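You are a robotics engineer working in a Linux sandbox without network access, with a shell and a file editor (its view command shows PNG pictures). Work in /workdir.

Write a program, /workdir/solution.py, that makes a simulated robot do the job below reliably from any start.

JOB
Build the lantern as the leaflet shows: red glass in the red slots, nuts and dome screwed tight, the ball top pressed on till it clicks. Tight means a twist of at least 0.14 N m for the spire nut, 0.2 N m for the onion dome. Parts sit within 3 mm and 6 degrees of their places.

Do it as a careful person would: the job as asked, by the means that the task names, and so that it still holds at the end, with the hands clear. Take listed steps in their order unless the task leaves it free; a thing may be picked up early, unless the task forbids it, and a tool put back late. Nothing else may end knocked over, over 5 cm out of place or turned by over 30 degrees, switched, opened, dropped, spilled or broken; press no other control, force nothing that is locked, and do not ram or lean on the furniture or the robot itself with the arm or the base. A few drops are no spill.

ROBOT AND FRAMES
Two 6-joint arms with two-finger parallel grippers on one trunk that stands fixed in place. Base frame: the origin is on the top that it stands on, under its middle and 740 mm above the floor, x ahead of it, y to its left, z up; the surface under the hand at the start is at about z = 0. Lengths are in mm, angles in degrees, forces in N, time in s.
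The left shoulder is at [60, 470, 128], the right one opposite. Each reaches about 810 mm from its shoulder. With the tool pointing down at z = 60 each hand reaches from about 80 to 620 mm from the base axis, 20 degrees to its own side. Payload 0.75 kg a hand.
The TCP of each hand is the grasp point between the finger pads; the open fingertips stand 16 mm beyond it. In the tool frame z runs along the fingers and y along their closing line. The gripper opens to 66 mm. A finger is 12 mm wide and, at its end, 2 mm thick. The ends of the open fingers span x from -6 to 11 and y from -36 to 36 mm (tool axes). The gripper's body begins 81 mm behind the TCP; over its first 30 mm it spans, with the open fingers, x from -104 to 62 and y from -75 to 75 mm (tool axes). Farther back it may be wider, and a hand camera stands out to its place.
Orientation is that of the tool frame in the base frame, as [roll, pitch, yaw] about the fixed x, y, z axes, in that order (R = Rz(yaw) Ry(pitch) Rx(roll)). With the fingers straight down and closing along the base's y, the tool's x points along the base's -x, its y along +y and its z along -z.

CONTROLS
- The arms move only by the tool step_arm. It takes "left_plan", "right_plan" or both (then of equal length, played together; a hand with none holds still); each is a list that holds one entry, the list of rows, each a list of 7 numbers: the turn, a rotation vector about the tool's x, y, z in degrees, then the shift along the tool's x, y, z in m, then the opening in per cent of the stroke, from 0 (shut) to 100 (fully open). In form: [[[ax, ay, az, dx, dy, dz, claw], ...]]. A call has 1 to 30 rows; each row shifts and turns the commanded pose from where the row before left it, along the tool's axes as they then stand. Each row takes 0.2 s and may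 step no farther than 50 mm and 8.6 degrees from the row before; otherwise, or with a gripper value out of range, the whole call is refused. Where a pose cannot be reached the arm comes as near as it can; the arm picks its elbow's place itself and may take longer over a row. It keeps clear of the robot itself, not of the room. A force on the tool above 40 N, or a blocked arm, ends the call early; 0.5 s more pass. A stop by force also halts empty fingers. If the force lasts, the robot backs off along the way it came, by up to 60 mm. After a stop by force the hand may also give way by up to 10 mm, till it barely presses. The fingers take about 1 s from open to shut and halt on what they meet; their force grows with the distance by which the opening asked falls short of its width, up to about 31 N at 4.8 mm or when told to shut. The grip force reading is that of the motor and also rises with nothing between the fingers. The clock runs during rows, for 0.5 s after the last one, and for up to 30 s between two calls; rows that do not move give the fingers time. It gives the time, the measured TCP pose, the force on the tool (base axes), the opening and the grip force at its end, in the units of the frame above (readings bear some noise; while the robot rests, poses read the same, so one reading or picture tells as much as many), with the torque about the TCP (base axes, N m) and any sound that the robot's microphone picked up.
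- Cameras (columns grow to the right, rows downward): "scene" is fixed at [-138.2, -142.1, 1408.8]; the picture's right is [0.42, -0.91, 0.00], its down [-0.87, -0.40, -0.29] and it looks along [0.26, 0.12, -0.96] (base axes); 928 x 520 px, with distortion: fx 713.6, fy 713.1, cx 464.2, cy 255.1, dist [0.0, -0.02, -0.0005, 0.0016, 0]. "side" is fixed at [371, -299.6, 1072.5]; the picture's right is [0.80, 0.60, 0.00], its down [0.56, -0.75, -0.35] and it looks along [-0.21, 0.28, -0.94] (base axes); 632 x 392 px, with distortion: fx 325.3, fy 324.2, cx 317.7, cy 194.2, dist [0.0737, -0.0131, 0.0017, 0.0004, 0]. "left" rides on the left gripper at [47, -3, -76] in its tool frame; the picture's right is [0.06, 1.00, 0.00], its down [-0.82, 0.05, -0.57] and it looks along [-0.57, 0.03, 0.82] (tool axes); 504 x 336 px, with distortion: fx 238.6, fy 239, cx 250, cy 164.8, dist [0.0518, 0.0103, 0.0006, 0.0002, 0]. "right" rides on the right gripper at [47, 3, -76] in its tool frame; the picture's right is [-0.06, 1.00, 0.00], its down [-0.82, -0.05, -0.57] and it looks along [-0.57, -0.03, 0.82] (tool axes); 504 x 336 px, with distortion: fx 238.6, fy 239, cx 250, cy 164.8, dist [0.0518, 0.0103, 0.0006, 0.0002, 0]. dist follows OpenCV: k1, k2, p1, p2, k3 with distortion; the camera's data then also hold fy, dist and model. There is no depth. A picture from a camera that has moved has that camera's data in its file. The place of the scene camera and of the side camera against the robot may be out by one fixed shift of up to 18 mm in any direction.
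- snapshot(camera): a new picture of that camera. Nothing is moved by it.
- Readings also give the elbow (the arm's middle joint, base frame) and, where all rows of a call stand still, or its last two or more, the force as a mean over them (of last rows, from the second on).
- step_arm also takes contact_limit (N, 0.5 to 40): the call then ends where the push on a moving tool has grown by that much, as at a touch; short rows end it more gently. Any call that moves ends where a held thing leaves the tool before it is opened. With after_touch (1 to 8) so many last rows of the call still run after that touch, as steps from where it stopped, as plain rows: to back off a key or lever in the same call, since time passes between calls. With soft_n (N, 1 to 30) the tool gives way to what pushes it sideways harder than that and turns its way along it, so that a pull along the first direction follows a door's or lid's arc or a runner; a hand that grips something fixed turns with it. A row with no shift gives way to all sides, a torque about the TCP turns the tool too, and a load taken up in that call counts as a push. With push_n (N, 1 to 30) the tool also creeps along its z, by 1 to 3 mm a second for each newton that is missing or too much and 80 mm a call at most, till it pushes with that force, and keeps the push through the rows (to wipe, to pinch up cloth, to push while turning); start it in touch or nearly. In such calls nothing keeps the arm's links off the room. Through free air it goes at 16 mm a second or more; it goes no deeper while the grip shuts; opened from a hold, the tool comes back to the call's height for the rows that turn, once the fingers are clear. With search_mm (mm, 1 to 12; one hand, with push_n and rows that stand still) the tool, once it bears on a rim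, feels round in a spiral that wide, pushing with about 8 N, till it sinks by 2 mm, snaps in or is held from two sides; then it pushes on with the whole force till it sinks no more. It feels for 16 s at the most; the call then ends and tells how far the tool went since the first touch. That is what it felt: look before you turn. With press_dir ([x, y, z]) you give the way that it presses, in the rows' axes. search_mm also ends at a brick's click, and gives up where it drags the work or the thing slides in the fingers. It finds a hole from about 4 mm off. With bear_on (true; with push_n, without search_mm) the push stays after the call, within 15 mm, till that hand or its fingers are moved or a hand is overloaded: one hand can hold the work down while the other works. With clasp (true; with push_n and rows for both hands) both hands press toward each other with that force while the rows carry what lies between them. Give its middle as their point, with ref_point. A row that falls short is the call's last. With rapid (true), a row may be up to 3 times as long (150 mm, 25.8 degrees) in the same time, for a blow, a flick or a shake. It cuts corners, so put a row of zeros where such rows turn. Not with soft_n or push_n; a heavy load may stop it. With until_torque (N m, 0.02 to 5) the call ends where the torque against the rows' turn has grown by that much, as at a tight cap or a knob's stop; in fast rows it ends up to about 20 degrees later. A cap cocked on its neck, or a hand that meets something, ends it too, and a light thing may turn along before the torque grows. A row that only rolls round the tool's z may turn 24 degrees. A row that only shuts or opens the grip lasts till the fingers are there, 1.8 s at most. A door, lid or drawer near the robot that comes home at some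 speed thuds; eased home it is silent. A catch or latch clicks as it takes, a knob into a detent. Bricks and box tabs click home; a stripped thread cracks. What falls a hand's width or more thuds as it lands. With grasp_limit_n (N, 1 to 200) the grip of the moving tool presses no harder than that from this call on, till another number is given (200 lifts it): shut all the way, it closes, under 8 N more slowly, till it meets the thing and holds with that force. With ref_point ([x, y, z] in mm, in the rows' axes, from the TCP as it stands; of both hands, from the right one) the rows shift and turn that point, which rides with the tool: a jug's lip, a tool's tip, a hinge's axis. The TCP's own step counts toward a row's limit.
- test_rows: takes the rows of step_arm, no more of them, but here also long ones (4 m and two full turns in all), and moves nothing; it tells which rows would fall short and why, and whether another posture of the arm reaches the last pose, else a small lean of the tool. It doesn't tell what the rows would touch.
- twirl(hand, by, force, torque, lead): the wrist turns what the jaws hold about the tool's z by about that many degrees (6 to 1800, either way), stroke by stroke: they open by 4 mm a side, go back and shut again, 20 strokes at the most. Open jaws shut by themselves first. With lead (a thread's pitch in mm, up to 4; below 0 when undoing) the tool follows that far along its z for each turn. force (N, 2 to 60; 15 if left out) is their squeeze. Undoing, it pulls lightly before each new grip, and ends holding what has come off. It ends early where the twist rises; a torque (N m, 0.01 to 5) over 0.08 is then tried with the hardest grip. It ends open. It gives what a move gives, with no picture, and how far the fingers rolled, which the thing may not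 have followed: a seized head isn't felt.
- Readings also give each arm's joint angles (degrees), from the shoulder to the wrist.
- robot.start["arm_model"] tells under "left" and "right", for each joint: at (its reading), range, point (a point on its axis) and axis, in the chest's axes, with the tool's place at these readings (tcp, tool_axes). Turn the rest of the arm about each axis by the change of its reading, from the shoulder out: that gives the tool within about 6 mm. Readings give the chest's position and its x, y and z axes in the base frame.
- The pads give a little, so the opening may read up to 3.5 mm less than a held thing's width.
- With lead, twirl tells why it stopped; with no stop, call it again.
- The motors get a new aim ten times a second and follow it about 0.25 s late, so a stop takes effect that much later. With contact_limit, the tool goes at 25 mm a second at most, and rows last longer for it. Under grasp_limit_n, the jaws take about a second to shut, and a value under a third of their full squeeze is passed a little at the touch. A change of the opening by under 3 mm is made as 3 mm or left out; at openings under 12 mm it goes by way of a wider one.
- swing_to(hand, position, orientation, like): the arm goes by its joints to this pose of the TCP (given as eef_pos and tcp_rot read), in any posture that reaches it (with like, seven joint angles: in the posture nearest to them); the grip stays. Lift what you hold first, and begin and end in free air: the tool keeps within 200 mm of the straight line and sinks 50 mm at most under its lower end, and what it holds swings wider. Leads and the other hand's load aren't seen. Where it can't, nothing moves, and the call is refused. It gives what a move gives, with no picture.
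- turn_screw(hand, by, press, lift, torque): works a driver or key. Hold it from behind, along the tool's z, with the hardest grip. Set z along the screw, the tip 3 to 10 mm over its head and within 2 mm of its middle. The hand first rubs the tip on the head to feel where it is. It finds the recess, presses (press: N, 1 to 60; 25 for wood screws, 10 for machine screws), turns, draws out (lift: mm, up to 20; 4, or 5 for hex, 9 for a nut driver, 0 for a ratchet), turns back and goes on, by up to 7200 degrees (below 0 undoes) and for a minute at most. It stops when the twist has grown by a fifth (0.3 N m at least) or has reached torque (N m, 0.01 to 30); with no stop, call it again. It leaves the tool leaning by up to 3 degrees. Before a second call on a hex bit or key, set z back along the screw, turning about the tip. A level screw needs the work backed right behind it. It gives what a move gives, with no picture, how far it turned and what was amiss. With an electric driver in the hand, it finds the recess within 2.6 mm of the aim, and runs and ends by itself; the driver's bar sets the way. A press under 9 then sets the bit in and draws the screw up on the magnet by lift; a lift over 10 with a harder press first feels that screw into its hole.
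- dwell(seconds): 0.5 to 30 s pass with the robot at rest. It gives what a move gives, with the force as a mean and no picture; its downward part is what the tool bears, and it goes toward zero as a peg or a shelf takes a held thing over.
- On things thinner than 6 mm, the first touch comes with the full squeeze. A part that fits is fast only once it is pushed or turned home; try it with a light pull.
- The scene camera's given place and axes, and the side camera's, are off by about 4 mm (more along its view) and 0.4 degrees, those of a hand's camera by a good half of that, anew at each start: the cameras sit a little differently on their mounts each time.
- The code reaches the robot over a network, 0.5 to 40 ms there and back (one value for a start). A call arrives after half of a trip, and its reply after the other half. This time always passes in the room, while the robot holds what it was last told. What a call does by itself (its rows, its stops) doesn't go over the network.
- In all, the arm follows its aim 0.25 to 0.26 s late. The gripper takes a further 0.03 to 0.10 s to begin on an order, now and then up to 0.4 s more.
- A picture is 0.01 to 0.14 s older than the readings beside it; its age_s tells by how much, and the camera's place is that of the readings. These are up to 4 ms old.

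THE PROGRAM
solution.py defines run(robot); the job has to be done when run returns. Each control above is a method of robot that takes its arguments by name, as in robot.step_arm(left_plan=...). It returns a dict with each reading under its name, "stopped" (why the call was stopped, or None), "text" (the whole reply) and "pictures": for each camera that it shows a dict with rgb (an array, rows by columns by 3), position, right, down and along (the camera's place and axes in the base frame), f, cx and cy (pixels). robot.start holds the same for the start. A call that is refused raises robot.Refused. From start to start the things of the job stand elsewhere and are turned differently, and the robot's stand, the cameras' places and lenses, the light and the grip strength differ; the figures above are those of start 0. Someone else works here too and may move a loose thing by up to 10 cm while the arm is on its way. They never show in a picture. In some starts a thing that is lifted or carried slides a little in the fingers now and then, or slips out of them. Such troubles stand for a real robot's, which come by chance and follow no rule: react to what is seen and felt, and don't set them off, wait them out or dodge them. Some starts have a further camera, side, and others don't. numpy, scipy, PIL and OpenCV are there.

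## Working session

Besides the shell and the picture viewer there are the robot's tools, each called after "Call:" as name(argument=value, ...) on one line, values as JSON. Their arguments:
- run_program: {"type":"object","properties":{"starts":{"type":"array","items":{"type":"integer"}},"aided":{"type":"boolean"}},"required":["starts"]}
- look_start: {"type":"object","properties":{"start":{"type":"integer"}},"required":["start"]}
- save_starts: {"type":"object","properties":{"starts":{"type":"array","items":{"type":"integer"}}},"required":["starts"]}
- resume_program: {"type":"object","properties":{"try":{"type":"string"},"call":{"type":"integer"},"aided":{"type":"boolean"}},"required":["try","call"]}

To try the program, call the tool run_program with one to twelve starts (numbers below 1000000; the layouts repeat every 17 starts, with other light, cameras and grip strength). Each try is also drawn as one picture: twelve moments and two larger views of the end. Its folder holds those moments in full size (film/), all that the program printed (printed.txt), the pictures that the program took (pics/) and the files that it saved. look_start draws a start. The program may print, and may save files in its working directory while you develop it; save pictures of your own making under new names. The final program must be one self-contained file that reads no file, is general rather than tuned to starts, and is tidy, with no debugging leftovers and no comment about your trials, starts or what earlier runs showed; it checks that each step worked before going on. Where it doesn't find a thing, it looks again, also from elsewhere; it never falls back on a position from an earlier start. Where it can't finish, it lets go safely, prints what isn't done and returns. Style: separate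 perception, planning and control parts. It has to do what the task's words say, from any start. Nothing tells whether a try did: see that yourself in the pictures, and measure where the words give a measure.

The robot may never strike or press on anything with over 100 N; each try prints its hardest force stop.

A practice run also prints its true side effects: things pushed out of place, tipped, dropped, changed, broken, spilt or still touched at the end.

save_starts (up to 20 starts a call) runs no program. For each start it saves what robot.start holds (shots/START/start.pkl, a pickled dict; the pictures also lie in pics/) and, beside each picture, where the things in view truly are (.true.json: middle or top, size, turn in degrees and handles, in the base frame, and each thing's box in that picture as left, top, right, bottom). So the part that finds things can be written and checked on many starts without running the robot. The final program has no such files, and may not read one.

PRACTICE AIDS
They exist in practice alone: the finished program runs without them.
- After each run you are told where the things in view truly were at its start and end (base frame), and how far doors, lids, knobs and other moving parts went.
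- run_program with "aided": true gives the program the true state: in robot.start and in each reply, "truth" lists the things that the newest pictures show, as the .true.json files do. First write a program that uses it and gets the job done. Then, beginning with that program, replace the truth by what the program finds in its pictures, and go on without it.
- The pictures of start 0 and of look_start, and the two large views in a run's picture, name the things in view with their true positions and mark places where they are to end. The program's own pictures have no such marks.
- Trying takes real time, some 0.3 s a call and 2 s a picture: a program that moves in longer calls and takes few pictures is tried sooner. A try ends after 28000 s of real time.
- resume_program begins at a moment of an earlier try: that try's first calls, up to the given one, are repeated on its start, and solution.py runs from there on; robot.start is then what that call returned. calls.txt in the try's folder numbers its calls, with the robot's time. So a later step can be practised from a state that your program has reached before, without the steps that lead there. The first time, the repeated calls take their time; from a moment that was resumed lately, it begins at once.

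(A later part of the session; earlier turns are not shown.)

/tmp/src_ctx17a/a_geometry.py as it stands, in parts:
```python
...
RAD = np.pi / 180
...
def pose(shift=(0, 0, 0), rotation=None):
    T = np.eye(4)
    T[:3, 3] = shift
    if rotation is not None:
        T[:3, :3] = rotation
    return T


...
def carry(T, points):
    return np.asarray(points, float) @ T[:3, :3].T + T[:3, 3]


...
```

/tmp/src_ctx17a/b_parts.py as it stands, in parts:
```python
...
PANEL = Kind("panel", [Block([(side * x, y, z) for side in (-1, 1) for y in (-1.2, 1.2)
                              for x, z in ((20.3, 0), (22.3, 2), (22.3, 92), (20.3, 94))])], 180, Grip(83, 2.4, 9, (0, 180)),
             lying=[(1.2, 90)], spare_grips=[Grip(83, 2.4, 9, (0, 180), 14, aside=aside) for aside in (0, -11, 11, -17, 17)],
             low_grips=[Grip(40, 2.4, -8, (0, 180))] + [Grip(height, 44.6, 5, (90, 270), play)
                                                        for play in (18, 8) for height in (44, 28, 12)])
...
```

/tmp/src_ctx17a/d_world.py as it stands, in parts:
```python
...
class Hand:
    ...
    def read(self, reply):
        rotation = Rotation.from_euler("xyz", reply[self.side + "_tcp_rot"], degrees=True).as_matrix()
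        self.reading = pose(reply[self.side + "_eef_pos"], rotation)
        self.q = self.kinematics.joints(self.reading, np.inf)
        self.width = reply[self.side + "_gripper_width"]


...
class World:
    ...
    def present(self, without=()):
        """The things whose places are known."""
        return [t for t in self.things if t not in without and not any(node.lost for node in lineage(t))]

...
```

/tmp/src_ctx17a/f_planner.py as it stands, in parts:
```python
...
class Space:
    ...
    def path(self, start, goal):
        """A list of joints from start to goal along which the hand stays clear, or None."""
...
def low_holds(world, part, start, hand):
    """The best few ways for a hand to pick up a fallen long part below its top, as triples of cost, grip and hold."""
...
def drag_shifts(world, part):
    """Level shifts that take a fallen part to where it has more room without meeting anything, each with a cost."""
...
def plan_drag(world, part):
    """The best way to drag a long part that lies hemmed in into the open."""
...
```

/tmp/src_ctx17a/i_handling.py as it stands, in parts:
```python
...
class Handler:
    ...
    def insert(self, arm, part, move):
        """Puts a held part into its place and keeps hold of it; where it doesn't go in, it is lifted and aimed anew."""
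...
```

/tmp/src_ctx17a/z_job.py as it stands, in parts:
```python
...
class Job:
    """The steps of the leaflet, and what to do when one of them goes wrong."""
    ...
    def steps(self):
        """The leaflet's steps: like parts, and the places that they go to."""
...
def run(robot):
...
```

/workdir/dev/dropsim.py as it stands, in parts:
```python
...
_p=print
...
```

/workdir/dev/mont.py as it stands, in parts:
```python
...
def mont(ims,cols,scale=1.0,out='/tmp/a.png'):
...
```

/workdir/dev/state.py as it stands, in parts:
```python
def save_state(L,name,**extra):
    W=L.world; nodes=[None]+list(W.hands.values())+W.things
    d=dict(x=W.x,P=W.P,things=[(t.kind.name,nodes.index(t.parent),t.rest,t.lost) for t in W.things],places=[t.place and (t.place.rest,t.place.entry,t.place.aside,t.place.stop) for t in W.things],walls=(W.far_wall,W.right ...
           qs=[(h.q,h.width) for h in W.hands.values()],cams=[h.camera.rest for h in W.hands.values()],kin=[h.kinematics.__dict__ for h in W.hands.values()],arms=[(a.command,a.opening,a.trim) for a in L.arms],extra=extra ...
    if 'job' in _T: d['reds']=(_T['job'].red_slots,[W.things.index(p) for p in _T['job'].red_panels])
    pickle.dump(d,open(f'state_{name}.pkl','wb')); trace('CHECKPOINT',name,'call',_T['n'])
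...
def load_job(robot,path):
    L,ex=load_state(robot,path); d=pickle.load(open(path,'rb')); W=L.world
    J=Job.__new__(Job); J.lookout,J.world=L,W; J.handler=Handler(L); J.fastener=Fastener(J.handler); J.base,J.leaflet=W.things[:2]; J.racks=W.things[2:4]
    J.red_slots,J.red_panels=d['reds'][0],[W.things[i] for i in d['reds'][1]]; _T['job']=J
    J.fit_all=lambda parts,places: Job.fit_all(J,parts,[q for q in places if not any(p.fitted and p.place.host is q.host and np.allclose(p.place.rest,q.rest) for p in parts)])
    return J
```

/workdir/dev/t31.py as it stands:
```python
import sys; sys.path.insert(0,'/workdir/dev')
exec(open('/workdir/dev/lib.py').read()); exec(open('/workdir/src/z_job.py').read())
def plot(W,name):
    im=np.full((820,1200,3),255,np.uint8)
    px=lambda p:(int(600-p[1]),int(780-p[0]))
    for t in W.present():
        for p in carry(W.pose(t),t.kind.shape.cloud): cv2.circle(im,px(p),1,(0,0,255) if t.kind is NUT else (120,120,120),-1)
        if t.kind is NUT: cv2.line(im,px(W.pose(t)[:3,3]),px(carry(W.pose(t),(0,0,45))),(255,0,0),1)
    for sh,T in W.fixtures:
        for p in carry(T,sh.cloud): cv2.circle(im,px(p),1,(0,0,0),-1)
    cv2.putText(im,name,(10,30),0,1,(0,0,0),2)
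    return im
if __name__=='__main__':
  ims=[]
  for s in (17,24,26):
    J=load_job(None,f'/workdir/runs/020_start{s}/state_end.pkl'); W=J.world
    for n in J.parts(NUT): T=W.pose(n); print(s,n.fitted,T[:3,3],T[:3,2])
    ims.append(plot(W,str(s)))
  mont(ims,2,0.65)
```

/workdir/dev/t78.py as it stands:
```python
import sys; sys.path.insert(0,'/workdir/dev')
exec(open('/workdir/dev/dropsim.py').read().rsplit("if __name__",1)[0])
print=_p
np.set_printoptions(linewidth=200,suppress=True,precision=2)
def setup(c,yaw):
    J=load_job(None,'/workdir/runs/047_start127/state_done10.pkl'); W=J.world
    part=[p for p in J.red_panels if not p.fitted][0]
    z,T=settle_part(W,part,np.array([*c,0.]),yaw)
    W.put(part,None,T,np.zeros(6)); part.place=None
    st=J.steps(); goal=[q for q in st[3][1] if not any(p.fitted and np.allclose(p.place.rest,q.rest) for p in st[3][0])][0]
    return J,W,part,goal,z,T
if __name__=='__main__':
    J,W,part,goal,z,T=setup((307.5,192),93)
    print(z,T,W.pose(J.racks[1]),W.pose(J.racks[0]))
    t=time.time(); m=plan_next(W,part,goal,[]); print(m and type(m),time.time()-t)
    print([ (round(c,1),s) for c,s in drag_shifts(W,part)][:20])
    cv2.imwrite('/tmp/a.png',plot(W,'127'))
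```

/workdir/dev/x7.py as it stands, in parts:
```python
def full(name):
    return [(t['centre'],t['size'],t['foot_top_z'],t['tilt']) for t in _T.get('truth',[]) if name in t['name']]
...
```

```bash
cd /workdir && cat src/e_search.py | sed -n 1,330p
```

```text
# ======================================================================================
# Perception: searching the table, and telling colours and holes
# ======================================================================================

TABLE_AREA = np.array([(-20.0, -560.0), (780.0, 550.0)])


def is_big(shape):
    return shape.radius > 80


def resting_poses(kind):
    """The ways in which a thing can rest on the table: its pose over the origin, and the yaws that differ."""
    step = np.clip(400 / kind.shape.radius, 2, 15)
    yaws = np.arange(-20, 21, 2) if kind is LEAFLET else np.arange(0, kind.period or 1, step)
    poses = [(np.eye(4), yaws)]
    for height, angle in kind.lying:
        lying = pose((0, 0, height)) @ turn(1, angle) @ turn(2, 90 * (kind is PANEL)) @ pose(-kind.shape.centre)
        poses.append((lying, np.arange(0, 360, 15)))
    return poses


class Survey:
    """Maps of where some views show something other than the table and the things known on it."""

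    def __init__(self, world, views, area, cell):
        self.cell, self.layers = cell, {}
        self.grid = np.dstack(np.meshgrid(*[np.arange(low, high, cell) for low, high in np.transpose(area)]))
        self.sources = []
        for view in views:
            picture = view.picture
            pixels = np.dstack(np.meshgrid(np.arange(1, picture.width, 3), np.arange(1, picture.height, 3)))
            hidden = covered(world.in_view(view), picture.rays(pixels), 2000, -2).reshape(pixels.shape[:2])
            hidden = cv2.resize(hidden.astype(np.float32), (picture.width, picture.height)) > 0.2
            seen = ~hidden & ~picture.robot
            self.sources.append((picture, inverse(world.pose(view.hand.camera, view)),
                                 (255 * np.dstack([(1 - picture.table) * seen, seen])).astype(np.uint8)))

    def layer(self, z):
        """How occupied the cells look at this height, and how surely some view shows each of them free."""
        if z not in self.layers:
            points = np.c_[self.grid.reshape(-1, 2), np.full(self.grid[..., 0].size, z)]
            total, free = np.zeros(self.grid.shape, np.float32), np.zeros(self.grid.shape[:2], np.float32)
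            for picture, back, evidence in self.sources:
                local = carry(back, points)
                pixels = np.where(local[:, 2:] > 30, np.clip(picture.project(local), -9, 2000), -9)
                found = sample(evidence, pixels.reshape(self.grid.shape)) / np.float32(255)
                total += found
                free = np.maximum(free, found[..., 1] - found[..., 0])
            self.layers[z] = (total[..., 0] / np.maximum(total[..., 1], 1) * (1 - free / 2),
                              np.where(total[..., 1] < 0.5, 0.6, free))
        return self.layers[z]

    def search(self, shape, rest, yaws):
        """For each cell, the best score of the shape resting there, and the yaw that gives it."""
        cloud = carry(rest, shape.cloud)
        slack = 7 if is_big(shape) else 3
        half = int((np.linalg.norm(cloud[:, :2], axis=1).max() + slack + 9) / self.cell) + 1
        flat = np.dstack(np.meshgrid(*[np.arange(-half, half + 1) * self.cell] * 2))
        heights = (3.0, 150.0) if is_big(shape) else np.round(cloud[:, 2].max() * np.array([0.1, 0.35, 0.6, 0.85]))
        sections = [shape.contains(carry(inverse(rest), np.c_[flat.reshape(-1, 2), np.full(flat[..., 0].size, z)]))
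                    .reshape(flat.shape[:2]).astype(np.float32) for z in heights]
        gap = cv2.distanceTransform((sum(sections) == 0).astype(np.uint8), cv2.DIST_L2, 5) * self.cell
        ring = ((gap > slack) & (gap < slack + 8)).astype(np.float32)
        weights = np.sqrt([section.sum() for section in sections])

        def response(image, template, yaw):
            turned = cv2.warpAffine(template, cv2.getRotationMatrix2D((half, half), -float(yaw), 1), template.shape)
            return cv2.filter2D(image.astype(np.float32), -1, turned / turned.sum(), borderType=cv2.BORDER_CONSTANT)

        scores = np.array([sum(w * response(self.layer(z)[0], section, yaw)
                               for z, section, w in zip(heights, sections, weights) if w)
                           * response(self.layer(heights[0])[1], ring, yaw) for yaw in yaws]) / weights.sum()
        return scores.max(axis=0), yaws[scores.argmax(axis=0)]

    def candidates(self, kind, shape, count=1, around=None):
        """The best places for a thing, as pairs of score and pose, for each way of resting."""
        found = []
        for rest, yaws in resting_poses(kind):
            scores, best_yaws = self.search(shape, rest, yaws)
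            if around is not None:
                scores *= np.linalg.norm(self.grid - around[:2], axis=2) < 25
            for _ in range(count):
                cell = np.unravel_index(scores.argmax(), scores.shape)
                found.append((scores[cell], planar(*self.grid[cell], best_yaws[cell]) @ rest))
                scores[np.linalg.norm(self.grid - self.grid[cell], axis=2) < 0.8 * shape.radius + 10] = 0
        return sorted(found, key=lambda pair: -pair[0])

    def patches(self):
        """The middles of the small occupied patches, each with a score for how well it stands alone."""
        occupied, free = self.layer(8.0)
        mask = cv2.morphologyEx((occupied > 0.5).astype(np.uint8), cv2.MORPH_OPEN, np.ones((3, 3)))
        count, labels = cv2.connectedComponents(mask)
        found = []
        for patch in (labels == k for k in range(1, count)):
            size = patch.sum() * self.cell ** 2
            if 70 < size < 9000:
                gap = cv2.distanceTransform((~patch).astype(np.uint8), cv2.DIST_L2, 5) * self.cell
                alone = np.where(mask, 0, free)[(gap > 3) & (gap < 12)].mean()
                found.append((occupied[patch].mean() * alone * min(size / 150, 1), np.r_[self.grid[patch].mean(axis=0), 10]))
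        return found


class Hunt:
    """A search for a long part that may lie or lean anyhow, by what some views show beside the known things.

    The part counts as a ribbon along its axis: a panel's is flat, a column's faces the camera.
    A guess is a row of its middle, its axis and its direction across.
    """

    INSIDE = np.array(list(itertools.product(np.linspace(-0.9, 0.9, 7), (-0.7, 0, 0.7))))
    SIDES = np.array([[(u, side) for u in np.linspace(-0.9, 0.9, 7)] for side in (-1, 1)])
    ENDS = np.array([[(end, v) for v in (-0.7, 0, 0.7)] for end in (-1, 1)])

    def __init__(self, world, views, kind, area):
        self.kind, self.area, self.rng = kind, np.array(area), np.random.default_rng(0)
        self.half = np.array([kind.shape.centre[2], kind.shape.high[0] if kind is PANEL else 6.5])
        self.survey, self.sources = Survey(world, views, area, 4), []
        self.solids = world.solids()
        table = on_the_table(world, TABLE_AREA)
        for view, (picture, back, evidence) in zip(views, self.survey.sources):
            eye = inverse(back)[:3, 3]
            rays = picture.rays(np.dstack(np.meshgrid(np.arange(picture.width), np.arange(picture.height)))) @ back[:3, :3]
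            ground = eye[:2] + rays[:, :2] * eye[2] / np.maximum(-rays[:, 2:], 1e-3)
            on_table = np.all((ground > table[0]) & (ground < table[1]), axis=1).reshape(evidence.shape[:2])
            stuff = ((2.0 * evidence[..., 0] - evidence[..., 1]) * on_table / 255).astype(np.float32)
            self.sources.append((picture, back, eye, stuff, self.new_edges(picture, world.in_view(view))))

    @staticmethod
    def new_edges(picture, known):
        """The picture's edge map without the edges of the known shapes, for several blurs."""
        mask = np.zeros((picture.height, picture.width), np.float32)
        for k, (shape, T) in enumerate(known):
            x, y = Outline(picture, shape, T, known[:k] + known[k + 1:], 2.0).pixels.round().astype(int).T
            mask[y, x] = 1
        edges = picture.edge_map()[..., :2] * (1 - cv2.dilate(mask, np.ones((5, 5))))[..., None]
        return {blur: cv2.GaussianBlur(edges, (0, 0), blur) * np.float32(np.hypot(1, blur)) for blur in (1.0, 2.0, 4.0)}

    def is_inside(self, guesses):
        """Which of the guesses have their axis run through a known solid."""
        points = (guesses[:, :1] + np.linspace(-0.8, 0.8, 5)[:, None] * self.half[0] * guesses[:, 1:2]).reshape(-1, 3)
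        return within(self.solids, points).reshape(len(guesses), -1).sum(axis=1) > 1

    def scores(self, guesses, blur):
        """The area, in mm^2, of unexplained stuff less that of bare table under each guess, and a bonus for its edges."""
        total = np.zeros(len(guesses))
        for picture, back, eye, stuff, edges in self.sources:
            sight = unit(guesses[:, 0] - eye)
            spans = guesses[:, 1:] * self.half[:, None]
            if self.kind is COLUMN:
                spans[:, 1] = self.half[1] * unit(np.cross(guesses[:, 1], sight))

            def pixels(points):
                local = carry(back, guesses[:, :1] + points.reshape(-1, 2) @ spans).reshape(-1, 3)
                return np.clip(picture.project(local), -9, 2000).reshape(len(guesses), -1, 2)

            area = 4 * np.abs(np.sum(np.cross(spans[:, 0], spans[:, 1]) * sight, axis=1))
            total += area * sample(stuff, pixels(self.INSIDE)).mean(axis=1)
            for lines, span in ((self.SIDES, spans[:, 0]), (self.ENDS, spans[:, 1])):
                at = pixels(lines)
                found = sample(edges[blur], at).reshape(len(guesses), 2, -1, 2).mean(axis=2)
                tx, ty = np.moveaxis(unit(np.diff(at.reshape(len(guesses), 2, -1, 2)[:, :, [0, -1]], axis=2)[:, :, 0]), 2, 0)
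                support = found[..., 0] * (ty * ty - tx * tx) - found[..., 1] * 2 * tx * ty
                total += 10 * np.linalg.norm(np.cross(span, sight), axis=1) * (support - 0.15).sum(axis=1)
        return np.where(self.is_inside(guesses), np.minimum(total, 0), total)

    def rested(self, guesses):
        """The guesses with true axes, raised out of the table."""
        axes = unit(guesses[:, 1])
        across = unit(np.cross(np.cross(axes, guesses[:, 2]), axes))
        drop = np.abs(np.c_[axes[:, 2], across[:, 2] if self.kind is PANEL else np.hypot(*axes[:, :2].T)]) @ self.half
        return np.stack([np.c_[guesses[:, 0, :2], np.maximum(guesses[:, 0, 2], drop + 1.2)], axes, across], axis=1)

    def first_guesses(self, count):
        """Guesses through the cells that look occupied; half of them lie nearly flat."""
        heights, cells = np.array([3.0, 15, 30, 55, 80]), self.survey.grid.reshape(-1, 2)
        weights = np.concatenate([self.survey.layer(z)[0].ravel() for z in heights]).astype(float) ** 3 + 1e-3
        layer, cell = np.divmod(self.rng.choice(len(weights), count, p=weights / weights.sum()), len(cells))
        directions = self.rng.standard_normal((count, 2, 3))
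        directions[::2, :, 2] *= 0.15
        guesses = self.rested(np.concatenate([np.c_[cells[cell], heights[layer]][:, None], directions], axis=1))
        guesses[:, 0] += np.einsum("ij,ijk->ik", self.rng.uniform(-1, 1, (count, 2)) * self.half, guesses[:, 1:])
        return self.rested(guesses)

    def candidates(self):
        """Pairs of score and pose, the best first. Each of the better guesses is bred on by itself."""
        if not self.sources:
            return []
        guesses = self.first_guesses(20000)
        guesses = guesses[np.argsort(-self.scores(guesses, 4.0))[:96]]
        for step, blur, keep in ((9, 4.0, 96), (7, 4.0, 64), (6, 4.0, 48), (4, 2.0, 32), (3, 2.0, 32), (3, 2.0, 24),
                                 (2, 2.0, 16), (2, 1.0, 16), (1.4, 1.0, 12), (1, 1.0, 12), (0.7, 1.0, 12), (0.5, 1.0, 12)):
            brood = np.repeat(guesses[:keep, None], 4000 // keep, axis=1)
            brood[:, 1:] += step * self.rng.standard_normal(brood[:, 1:].shape) / np.r_[1.5, self.half][:, None]
            brood = self.rested(brood.reshape(-1, 3, 3))
            scores = self.scores(brood, blur).reshape(keep, -1)
            order = np.argsort(-scores.max(axis=1))
            guesses = brood.reshape(keep, -1, 3, 3)[order, scores.argmax(axis=1)[order]]
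        found = []
        for score, (middle, axis, across) in zip(np.sort(-scores.max(axis=1)), guesses):
            across = across if self.kind is PANEL else unit(np.cross(np.cross(axis, (0, 1e-6, 1)), axis))
            axis = axis if axis[2] > 0 else -axis
            T = pose(middle - self.half[0] * axis, np.array([across, np.cross(axis, across), axis]).T)
            if all(np.linalg.norm(middle - other[1]) > 6 or abs(axis @ other[2][:3, 2]) < 0.98 for other in found):
                found.append((-score / len(self.sources), middle, T))
        return [(score, T) for score, _, T in found]


def laid_flat(kind, T):
    """The pose of a long part that lies flat on the table, if T is near to one; else None."""
    spans = itertools.product((-22, 22) if kind is PANEL else (0,), (0,), (0, kind.shape.high[2]))
    if carry(T, list(spans))[:, 2].max() > kind.shape.high[1] + 5:
        return None
    x, y, _ = carry(T, kind.shape.centre)
    return planar(x, y, heading(T[:, 2])) @ resting_poses(kind)[1][0]


def table_edges(world, views):
    """How far the table top reaches ahead and to the right, where walls may stand, and to the left."""
    survey = Survey(world, views, ((150, -760), (860, 700)), 4)
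    xs, ys = survey.grid[0, :, 0], survey.grid[:, 0, 1]
    free = survey.layer(0.0)[1] > 0.8
    along = xs[free[(ys > -500) & (ys < -250)].mean(axis=0) > 0.3]
    across = ys[free[:, (xs > 250) & (xs < 600)].mean(axis=1) > 0.3]
    return along.max(initial=world.far_wall), across.min(initial=world.right_wall), across.max(initial=world.left_edge)


def on_the_table(world, area):
    return np.clip(area, (TABLE_AREA[0, 0], world.right_wall + 15), (world.far_wall - 15, world.left_edge - 15))


def overlap(world, view, shape, T, without=()):
    """How well a shape's silhouette at T agrees with what isn't table in a view, from 0 to 1; None if it's hidden."""
    picture, local = view.picture, inverse(world.pose(view.hand.camera, view)) @ T
    points = carry(local, shape.cloud)
    pixels = picture.project(points[points[:, 2] > 30])
    pixels = pixels[picture.inside(pixels)]
    if len(pixels) < 0.4 * len(points):
        return None
    halo = 8 * picture.focal[0] / np.linalg.norm(carry(local, shape.centre))
    step = max(1.0, np.ptp(pixels, axis=0).max() / 110)
    window = np.dstack(np.meshgrid(*[np.arange(low - halo, high + halo, step)
                                     for low, high in zip(pixels.min(axis=0), pixels.max(axis=0))]))
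    rays, size = picture.rays(window), window.shape[:2]
    body = covered([(shape, local)], rays, 2000).reshape(size)
    seen = picture.inside(window, 0) & ~covered(world.in_view(view, without), rays, 2000, -2).reshape(size)
    if np.sum(body & seen) < 0.4 * body.sum() + 10:
        return None
    near = cv2.distanceTransform((~body).astype(np.uint8), cv2.DIST_L2, 5) * step < halo
    best = 0.0
    for shift in itertools.product((-1.2, 0, 1.2), repeat=2):
        stuff = (1 - sample(picture.table, window + np.multiply(shift, step))) * seen
        best = max(best, np.sum(stuff * body) / (np.sum(body & seen) + np.sum(stuff * (near & ~body))))
    return best


def likeness(world, views, kind, T):
    """How well a thing, fitted near T, explains the views: its overlap plus the match of its edges; and its pose."""
    trial, scores = world.copy(), []
    thing = trial.add(kind)
    trial.put(thing, None, T, level_spread(T, 2, 10))
    for view in views:
        fit = trial.fit(view, thing)
        if fit:
            trial.absorb(view, thing, fit)
        share = overlap(trial, view, kind.shape, trial.pose(thing), [thing])
        scores += [] if share is None else [share + (fit.match if fit else 0)]
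    return np.mean(scores or 0), trial.pose(thing)


def guesses_near(world, views, point, kinds):
    """What the views may show near a point, of some kinds with their handicaps: likeness, pose and kind, the best first."""
    guesses, survey = [], Survey(world, views, (point[:2] - 85, point[:2] + 85), 1.0)
    for kind, handicap in kinds.items():
        poses = [T for _, T in survey.candidates(kind, kind.shape, around=point)]
        poses += [T @ end_for_end(kind) for T in poses if kind is CANDLE and not is_upright(T)]
        fitted = [likeness(world, views, kind, T) for T in poses
                  if any((overlap(world, view, kind.shape, T) or 0) > 0.5 for view in views)]
        guesses += [(score - handicap, T, kind) for score, T in fitted]
    trace("identify", point, [(k.name, round(s, 2), round(T[2, 2])) for s, T, k in sorted(guesses, key=lambda o: -o[0])[:3]])
    return sorted(guesses, key=lambda guess: -guess[0])


def redness(world, views, thing, points):
    """The mean redness of those points of a thing that the views show."""
    values = [np.zeros(1)]
    for view in views:
        local = carry(world.relative(thing, view.hand.camera, view), points)
        pixels = view.picture.project(local)
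        seen = (local[:, 2] > 30) & view.picture.inside(pixels) & ~covered(world.in_view(view, [thing]), local, 0.98)
        values.append(sample(view.picture.colours()[1], np.clip(pixels, -9, 2000)[None])[0][seen])
    return np.concatenate(values).mean()


def red_slots(world, views, base):
    """The three red slots: those of odd or those of even number."""
    walls = list(itertools.product(np.arange(-15, 16, 5), (-3, 3), (6, 10)))
    even, odd = [redness(world, views, base, np.vstack([carry(slot_place(k), walls) for k in range(first, 6, 2)]))
                 for first in (0, 1)]
    trace("slots", even, odd)
    return [0, 2, 4] if even > odd else [1, 3, 5]


def red_panels(world, views, panels):
    """The three reddest panels."""
    face = list(itertools.product(np.arange(-10, 11, 5), (0,), np.arange(30, 76, 5)))
    trace("panels", np.array([redness(world, views, panel, face) for panel in panels]))
    return sorted(panels, key=lambda panel: -redness(world, views, panel, face))[:3]


def sixth_turn_gain(world, views, thing):
    """How much better the base or the roof matches the views when it is turned by a sixth of a turn."""
    gain, tight = 0.0, np.diag([0.5, 0.5, 0.5, 0.2, 0.2, 0.3]) ** 2
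    for view in views:
        T, others = world.relative(thing, view.hand.camera, view), world.in_view(view, [thing])
        fits = [refine(view.picture, thing.kind.shape, T @ turn(2, angle), tight, others, np.zeros(6)) for angle in (0, 60)]
        gain += fits[1].match - fits[0].match if all(fits) else 0
    return gain
```

```bash
cd /workdir && export OMP_NUM_THREADS=1 OPENBLAS_NUM_THREADS=1 && sed -i "s|plansim.py').read().split(\"if __name__\")\[0\])|plansim.py').read().rsplit(\"if __name__\",1)[0])|" dev/dropsim.py && python3 dev/t78.py
```

```text
9.527690951045525 [[ -0.92  -0.38  -0.05 309.96]
 [ -0.05  -0.02   1.   145.06]
 [ -0.38   0.92   0.     9.53]
 [  0.     0.     0.     1.  ]] [[  0.05  -1.     0.01 357.75]
 [  1.     0.05  -0.   250.04]
 [  0.     0.01   1.    -0.12]
 [  0.     0.     0.     1.  ]] [[  0.12  -0.99  -0.   248.9 ]
 [  0.99   0.12   0.   243.5 ]
 [ -0.    -0.     1.    -1.3 ]
 [  0.     0.     0.     1.  ]]
None 13.307717323303223
[]
```

```bash
cd /workdir && for d in runs/03[3-9]_* runs/04*; do f=$d/trace.txt; [ -f $f ] || f=$d/printed.txt; if grep -q "Not fitted" $f 2>/dev/null; then echo "$d: $(grep -h 'Stopped' $f | tail -1 | cut -c1-140)"; fi; done; echo; grep -l "HUNTED" runs/03[3-9]_*/trace.txt runs/04*/trace.txt | while read f; do echo "$f $(grep -c HUNTED $f) $(grep HUNTED $f | head -1 | cut -c1-150)"; done; cat dev/drop.py; sed -n '/def push/,/^    def /p' src/g_control.py
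```

```text
runs/033_start54: [380 540s] PRINT Stopped: the panel can't be fitted.
runs/033_start59: [1426 1814s] PRINT Stopped: can't find: ball.
runs/037_start68: [882 1301s] PRINT Stopped: can't find: nut.
runs/039_start83: [711 1230s] PRINT Stopped: no column can be brought to its place.
runs/043_start113: Stopped: can't find: panel rack.
runs/046_start127: Stopped: no panel can be brought to its place.

runs/037_start72/trace.txt 1 [501 660s] HUNTED panel 4747.56 match 0.89 shares [0.78, 0.89, 0.87] [153.14 -30.99   0.75] tilt 90.39 head 170.70 
runs/039_start83/trace.txt 19 [319 462s] HUNTED column 303.25 match 0.00 shares [None, None, 0.7] [243.12 315.52  54.32] tilt 4.89 head 29.65 

# ---- development: deliberate drops ----
_DROP={'kinds':(COLUMN,PANEL),'p':1.0,'transit':0.35,'done':set(),'rng':None}
_insert=Handler.insert
def _insert2(self,arm,part,move):
    D=_DROP
    if D['rng'] is None: D['rng']=np.random.default_rng(int(abs(self.world.pose(self.world.things[0])[:2,3].sum())*7)+globals().get('_SEED',0))
    rng=D['rng']
    if part.kind in D['kinds'] and part not in D['done'] and (move.place.host is not None):
        D['done'].add(part)
        if rng.random()<D['p']:
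            W=self.world
            if rng.random()<D['transit']:
                sp=Space(W,arm.hand,arm.hand.width); g=sp.joints(self.tool_for(arm,part,move,move.place.way(W)[-1])[0])
                path=g is not None and sp.path(arm.kinematics.joints(arm.tool),g)
                if path:
                    qs=[a+(b-a)*s for a,b in zip(path,path[1:]) for s in np.linspace(0,1,12)[1:]]
                    far=[k for k,q in enumerate(qs) if np.linalg.norm((arm.kinematics.forward(q)-W.pose(W.things[0]))[:2,3])>140]
                    if far:
                        k=far[rng.integers(len(far))]; arm.follow([path[0]]+[path[i] for i in range(1,k//11+1)]+[qs[k]])
                how='transit'
            else:
                d=polar(rng.uniform(2,9),rng.uniform(0,360),-rng.uniform(2,10)); arm.shift([d]); how='lift'
            arm.grip(arm.hand.width+14); arm.rise(30); arm.grip(0); trace('DROPPED',part.kind.name,how,W.pose(part)[:3,3])
            self.check_width(arm,part)
    return _insert(self,arm,part,move)
Handler.insert=_insert2
_work=Job.work_on
def _work2(self,part,goal,others,done):
    try: _work(self,part,goal,others,done)
    except NoRoute: save_state(self.lookout,f"noroute{_T['n']}"); raise
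Job.work_on=_work2
    def push(self, force, shift=None):
        """Pushes straight down for two seconds, and then along a level shift if one is given."""
        shifts = [np.zeros(3)] * 10 + ([] if shift is None else list(np.outer(np.linspace(0.05, 1, 20), shift)))
        if self.send([pose(s) @ self.command for s in shifts], push_n=force, press_dir=(DOWN @ self.tool[:3, :3]).tolist()):
            self.resync()

    def roll(self, angle):
```

```bash
cd /workdir && export OMP_NUM_THREADS=1 OPENBLAS_NUM_THREADS=1 && cat > dev/t79.py <<'E'
"""Plan-only: a panel falls near its rack after the columns are on."""
import sys; sys.path.insert(0,'/workdir/dev')
exec(open('/workdir/dev/dropsim.py').read().rsplit("if __name__",1)[0])
np.set_printoptions(linewidth=200,suppress=True,precision=2)
def case(run,seed):
    rng=np.random.default_rng(seed*1000+int(run.split('start')[1])); n=rng.integers(8,14)
    J=load_job(None,f'/workdir/runs/{run}/state_done{n}.pkl'); J.__class__=Sim2; J.log=[]; W=J.world; J.rng=rng; J.count=1
    def fit_all(parts,places): Job.fit_all(J,parts,[q for q in places if not any(p.fitted and np.allclose(p.place.rest,q.rest) for p in parts)])
    parts,places=J.steps()[3 if n<11 else 4]; t=time.time()
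    class Done(Exception): pass
    co=J.carry_out
    def co2(part,move,goal):
        co(part,move,goal)
        if getattr(J,'victim',None) and J.victim.fitted: raise Done
    J.carry_out=co2
    try: fit_all(parts,places); r='ok'
    except Done: r='ok'
    except DeadEnd as e: r='DEAD'; os.chdir('/tmp'); save_state(J.lookout,f'dead_{run}_{seed}')
    T=W.pose(J.victim)
    _p(run,seed,n,r,J.fell,'roll %.0f pitch %.0f'%(np.arcsin(abs(T[2,0]))/RAD,np.arcsin(abs(T[2,2]))/RAD) if r!='ok' else '',f'{time.time()-t:.0f}s',[(l[0],l[1]) for l in J.log[J.mark:] if 'fetch' in l[0] or 'drag' in l[0] or l[-1] is False],flush=True)
if __name__=='__main__':
    for seed in eval(sys.argv[1]):
        for a in sys.argv[2:]: case(a,seed)
E
R=$(cd runs; ls -d 045_start*); (timeout 420 python3 dev/t79.py 'range(1,4)' $R > /tmp/d1.txt 2>&1 &) ; timeout 420 python3 dev/t79.py 'range(4,7)' $R > /tmp/d2.txt 2>&1; cat /tmp/d1.txt /tmp/d2.txt | cut -c1-200
```

```text
045_start108 1 13 ok ('panel', array([351., 408.]), 7, 11)  11s [('panel', 'l'), ('panel fetch', 'r')]
045_start113 1 12 ok ('panel', array([330., 351.]), 33, 40)  2s [('panel fetch', 'l')]
045_start116 1 9 ok ('panel', array([392., 121.]), 16, 6)  15s [('panel', 'l'), ('panel fetch', 'r')]
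045_start117 1 12 ok ('panel', array([512., 351.]), 19, 36)  1s [('panel fetch', 'l')]
045_start118 1 13 ok ('panel', array([525., 420.]), 8, 14)  9s [('panel', 'l'), ('panel fetch', 'r')]
045_start119 1 13 ok ('panel', array([346., 410.]), 10, 18)  1s [('panel fetch', 'l')]
045_start120 1 11 ok ('panel', array([363., 170.]), 10, 20)  14s [('drag', 'l'), ('panel fetch', 'l')]
045_start121 1 9 ok ('panel', array([439., 157.]), 18, 13)  1s [('panel fetch', 'l')]
045_start122 1 12 ok ('panel', array([392., 275.]), 17, 2)  1s [('panel fetch', 'l')]
045_start123 1 9 ok ('panel', array([510.,  75.]), 28, 30)  12s [('panel fetch', 'l')]
045_start124 1 13 ok ('panel', array([422., 378.]), 11, 19)  1s [('panel fetch', 'l')]
045_start125 1 11 ok ('panel', array([347., 244.]), 14, 20)  18s [('drag', 'l'), ('panel fetch', 'l')]
045_start108 2 13 ok ('panel', array([260., 341.]), 9, 2)  21s [('drag', 'l'), ('panel', 'l'), ('panel fetch', 'r')]
045_start113 2 13 ok ('panel', array([282., 427.]), 12, 24)  20s [('drag', 'l'), ('panel fetch', 'l')]
045_start116 2 8 ok ('panel', array([436.,  88.]), 22, 24)  14s [('panel fetch', 'l')]
045_start117 2 9 ok ('panel', array([393., 156.]), 12, 24)  16s [('panel', 'l'), ('panel fetch', 'l')]
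045_start118 2 9 ok ('panel', array([445., 159.]), 17, 31)  1s [('panel fetch', 'l')]
045_start119 2 13 DEAD ('panel', array([305., 480.]), 11, 22) roll 5 pitch 10 14s []
045_start120 2 13 DEAD ('panel', array([351., 273.]), 17, 33) roll 25 pitch 7 17s []
045_start121 2 9 DEAD ('panel', array([333., 104.]), 21, 31) roll 10 pitch 15 29s []
045_start122 2 8 ok ('panel', array([412., 125.]), 17, 2)  17s [('drag', 'l'), ('panel fetch', 'l')]
045_start123 2 13 ok ('panel', array([506., 266.]), 10, 20)  24s [('drag', 'l'), ('panel', 'l'), ('panel fetch', 'r')]
045_start124 2 9 ok ('panel', array([406., 160.]), 23, 8)  12s [('drag', 'l'), ('panel fetch', 'l')]
045_start125 2 12 ok ('panel', array([283., 349.]), 8, 16)  34s [('drag', 'l'), ('panel', 'l'), ('panel fetch', 'r')]
045_start108 3 9 DEAD ('panel', array([423., 140.]), 17, 2) roll 0 pitch 0 28s []
045_start113 3 8 ok ('panel', array([301., 162.]), 21, 38)  2s [('panel fetch', 'l')]
045_start116 3 8 ok ('panel', array([466.,  94.]), 27, 31)  1s [('panel fetch', 'l')]
045_start117 3 11 ok ('panel', array([442., 230.]), 23, 19)  1s [('panel fetch', 'l')]
045_start108 4 11 ok ('panel', array([433., 215.]), 13, 24)  2s [('panel fetch', 'l')]
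045_start113 4 12 ok ('panel', array([359., 379.]), 22, 38)  1s [('panel fetch', 'l')]
045_start116 4 10 DEAD ('panel', array([391., 197.]), 9, 18) roll 20 pitch 0 11s []
045_start117 4 9 ok ('panel', array([421., 100.]), 16, 29)  13s [('drag', 'l'), ('panel fetch', 'l')]
045_start118 4 13 ok ('panel', array([458., 477.]), 1, 2)  11s [('panel', 'l'), ('panel fetch', 'r')]
045_start119 4 10 ok ('panel', array([364., 300.]), 1, 2)  2s [('panel fetch', 'l')]
045_start120 4 11 ok ('panel', array([413., 143.]), 17, 2)  2s [('panel fetch', 'l')]
045_start121 4 9 ok ('panel', array([353., 163.]), 21, 29)  17s [('panel fetch', 'l')]
045_start122 4 9 ok ('panel', array([497., 147.]), 14, 25)  1s [('panel fetch', 'l')]
045_start123 4 11 ok ('panel', array([434., 231.]), 22, 24)  17s [('panel', 'l'), ('panel fetch', 'l')]
045_start124 4 8 ok ('panel', array([412.,  86.]), 11, 23)  13s [('drag', 'l'), ('panel fetch', 'l')]
045_start125 4 10 ok ('panel', array([415., 211.]), 17, 22)  11s [('drag', 'l'), ('panel fetch', 'l')]
045_start108 5 12 DEAD ('panel', array([379., 249.]), 17, 2) roll 0 pitch 0 24s []
045_start113 5 11 ok ('panel', array([345., 309.]), 19, 34)  1s [('panel fetch', 'l')]
045_start116 5 13 ok ('panel', array([415., 304.]), 21, 38)  1s [('panel fetch', 'l')]
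045_start117 5 8 DEAD ('panel', array([506., 154.]), 14, 29) roll 38 pitch 0 23s []
045_start118 5 11 ok ('panel', array([468., 252.]), 14, 24)  13s [('drag', 'l'), ('panel fetch', 'l')]
045_start119 5 10 ok ('panel', array([280., 303.]), 17, 2)  12s [('panel', 'l'), ('panel fetch', 'r')]
045_start120 5 13 ok ('panel', array([441., 274.]), 15, 29)  11s [('drag', 'l'), ('panel fetch', 'l')]
045_start121 5 12 ok ('panel', array([434., 300.]), 13, 24)  2s [('panel fetch', 'l')]
045_start122 5 8 ok ('panel', array([411.,  97.]), 12, 22)  1s [('panel fetch', 'l')]
045_start123 5 9 ok ('panel', array([393., 141.]), 12, 22)  1s [('panel fetch', 'l')]
045_start124 5 12 ok ('panel', array([342., 311.]), 12, 20)  1s [('panel fetch', 'l')]
045_start125 5 12 ok ('panel', array([389., 357.]), 7, 14)  28s [('drag', 'l'), ('panel', 'l'), ('panel fetch', 'r')]
045_start108 6 10 ok ('panel', array([375., 167.]), 13, 22)  1s [('panel fetch', 'l')]
045_start113 6 11 ok ('panel', array([299., 283.]), 22, 33)  1s [('panel fetch', 'l')]
045_start116 6 11 ok ('panel', array([453., 227.]), 23, 2)  2s [('panel fetch', 'l')]
045_start117 6 10 ok ('panel', array([411., 170.]), 17, 30)  1s [('panel fetch', 'l')]
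045_start118 6 8 ok ('panel', array([374., 100.]), 14, 27)  2s [('panel fetch', 'l')]
045_start119 6 12 DEAD ('panel', array([290., 387.]), 17, 13) roll 7 pitch 5 27s []
045_start120 6 12 DEAD ('panel', array([414., 185.]), 17, 15) roll 15 pitch 3 26s []
045_start121 6 12 ok ('panel', array([426., 356.]), 10, 15)  29s [('drag', 'l'), ('panel', 'l'), ('panel fetch', 'r')]
045_start122 6 8 DEAD ('panel', array([437., 139.]), 18, 18) roll 15 pitch 5 25s []
045_start123 6 12 ok ('panel', array([480., 250.]), 19, 37)  1s [('panel fetch', 'l')]
045_start124 6 8 ok ('panel', array([433., 129.]), 18, 33)  10s [('panel fetch', 'l')]
045_start125 6 10 DEAD ('panel', array([410., 146.]), 17, 2) roll 0 pitch 0 13s []
```

```bash
cd /workdir && export OMP_NUM_THREADS=1 OPENBLAS_NUM_THREADS=1 && cat > dev/t80.py <<'E'
import sys,glob; sys.path.insert(0,'/workdir/dev')
exec(open('/workdir/dev/t78.py').read().rsplit("if __name__",1)[0])
def cases():
    J,W,part,goal,z,T=setup((307.5,192),93); yield '127',J,W,part
    for f in sorted(glob.glob('/tmp/state_dead_045_*.pkl')):
        J=load_job(None,f); W=J.world
        yield f[20:-4],J,W,[p for p in J.parts(PANEL) if p.parent is None][0]
def picture(W,part,name,extra=()):
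    c=carry(W.pose(part),part.kind.shape.centre); im=np.full((400,400,3),255,np.uint8); px=lambda p:(int(200-(p[1]-c[1])),int(200-(p[0]-c[0])))
    for t in W.present([part])+[part]:
        for p in carry(W.pose(t),t.kind.shape.cloud): cv2.circle(im,px(p),1,(0,0,255) if t is part else (0,0,0) if p[2]>40 else (0,150,0) if p[2]>14 else (170,170,170),-1)
    for a in extra: cv2.polylines(im,[np.array([px(c+s) for s in a])],False,(255,0,0),2)
    cv2.putText(im,name,(5,20),0,0.6,(200,0,0),2); return im
if __name__=='__main__':
    ims=[]
    for name,J,W,part in cases():
        t=time.time(); s=drag_shifts(W,part); t=time.time()-t
        print(name,len(s),f'{t:.1f}s',[len(low_holds(W,part,W.pose(part),h)) for h in W.hands.values()],plan_drag(W,part).cost)
        ims.append(picture(W,part,name,[[0*a,a] for _,a in s[:3]]))
    mont(ims,4,1.0)
E
python3 dev/t80.py
```

```text
127 0 0.4s [0, 0] inf
start108_3 0 0.3s [0, 0] inf
start108_5 34 0.3s [0, 0] inf
start116_4 50 0.3s [0, 0] inf
start117_5 0 0.3s [0, 0] inf
start118_3 134 0.3s [0, 0] inf
start119_2 18 0.3s [0, 0] inf
start119_6 0 0.3s [0, 0] inf
start120_2 0 0.3s [0, 0] inf
start120_6 0 0.2s [0, 0] inf
start121_2 0 0.3s [0, 0] inf
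start122_6 0 0.2s [0, 0] inf
start125_6 52 0.3s [0, 0] inf
```

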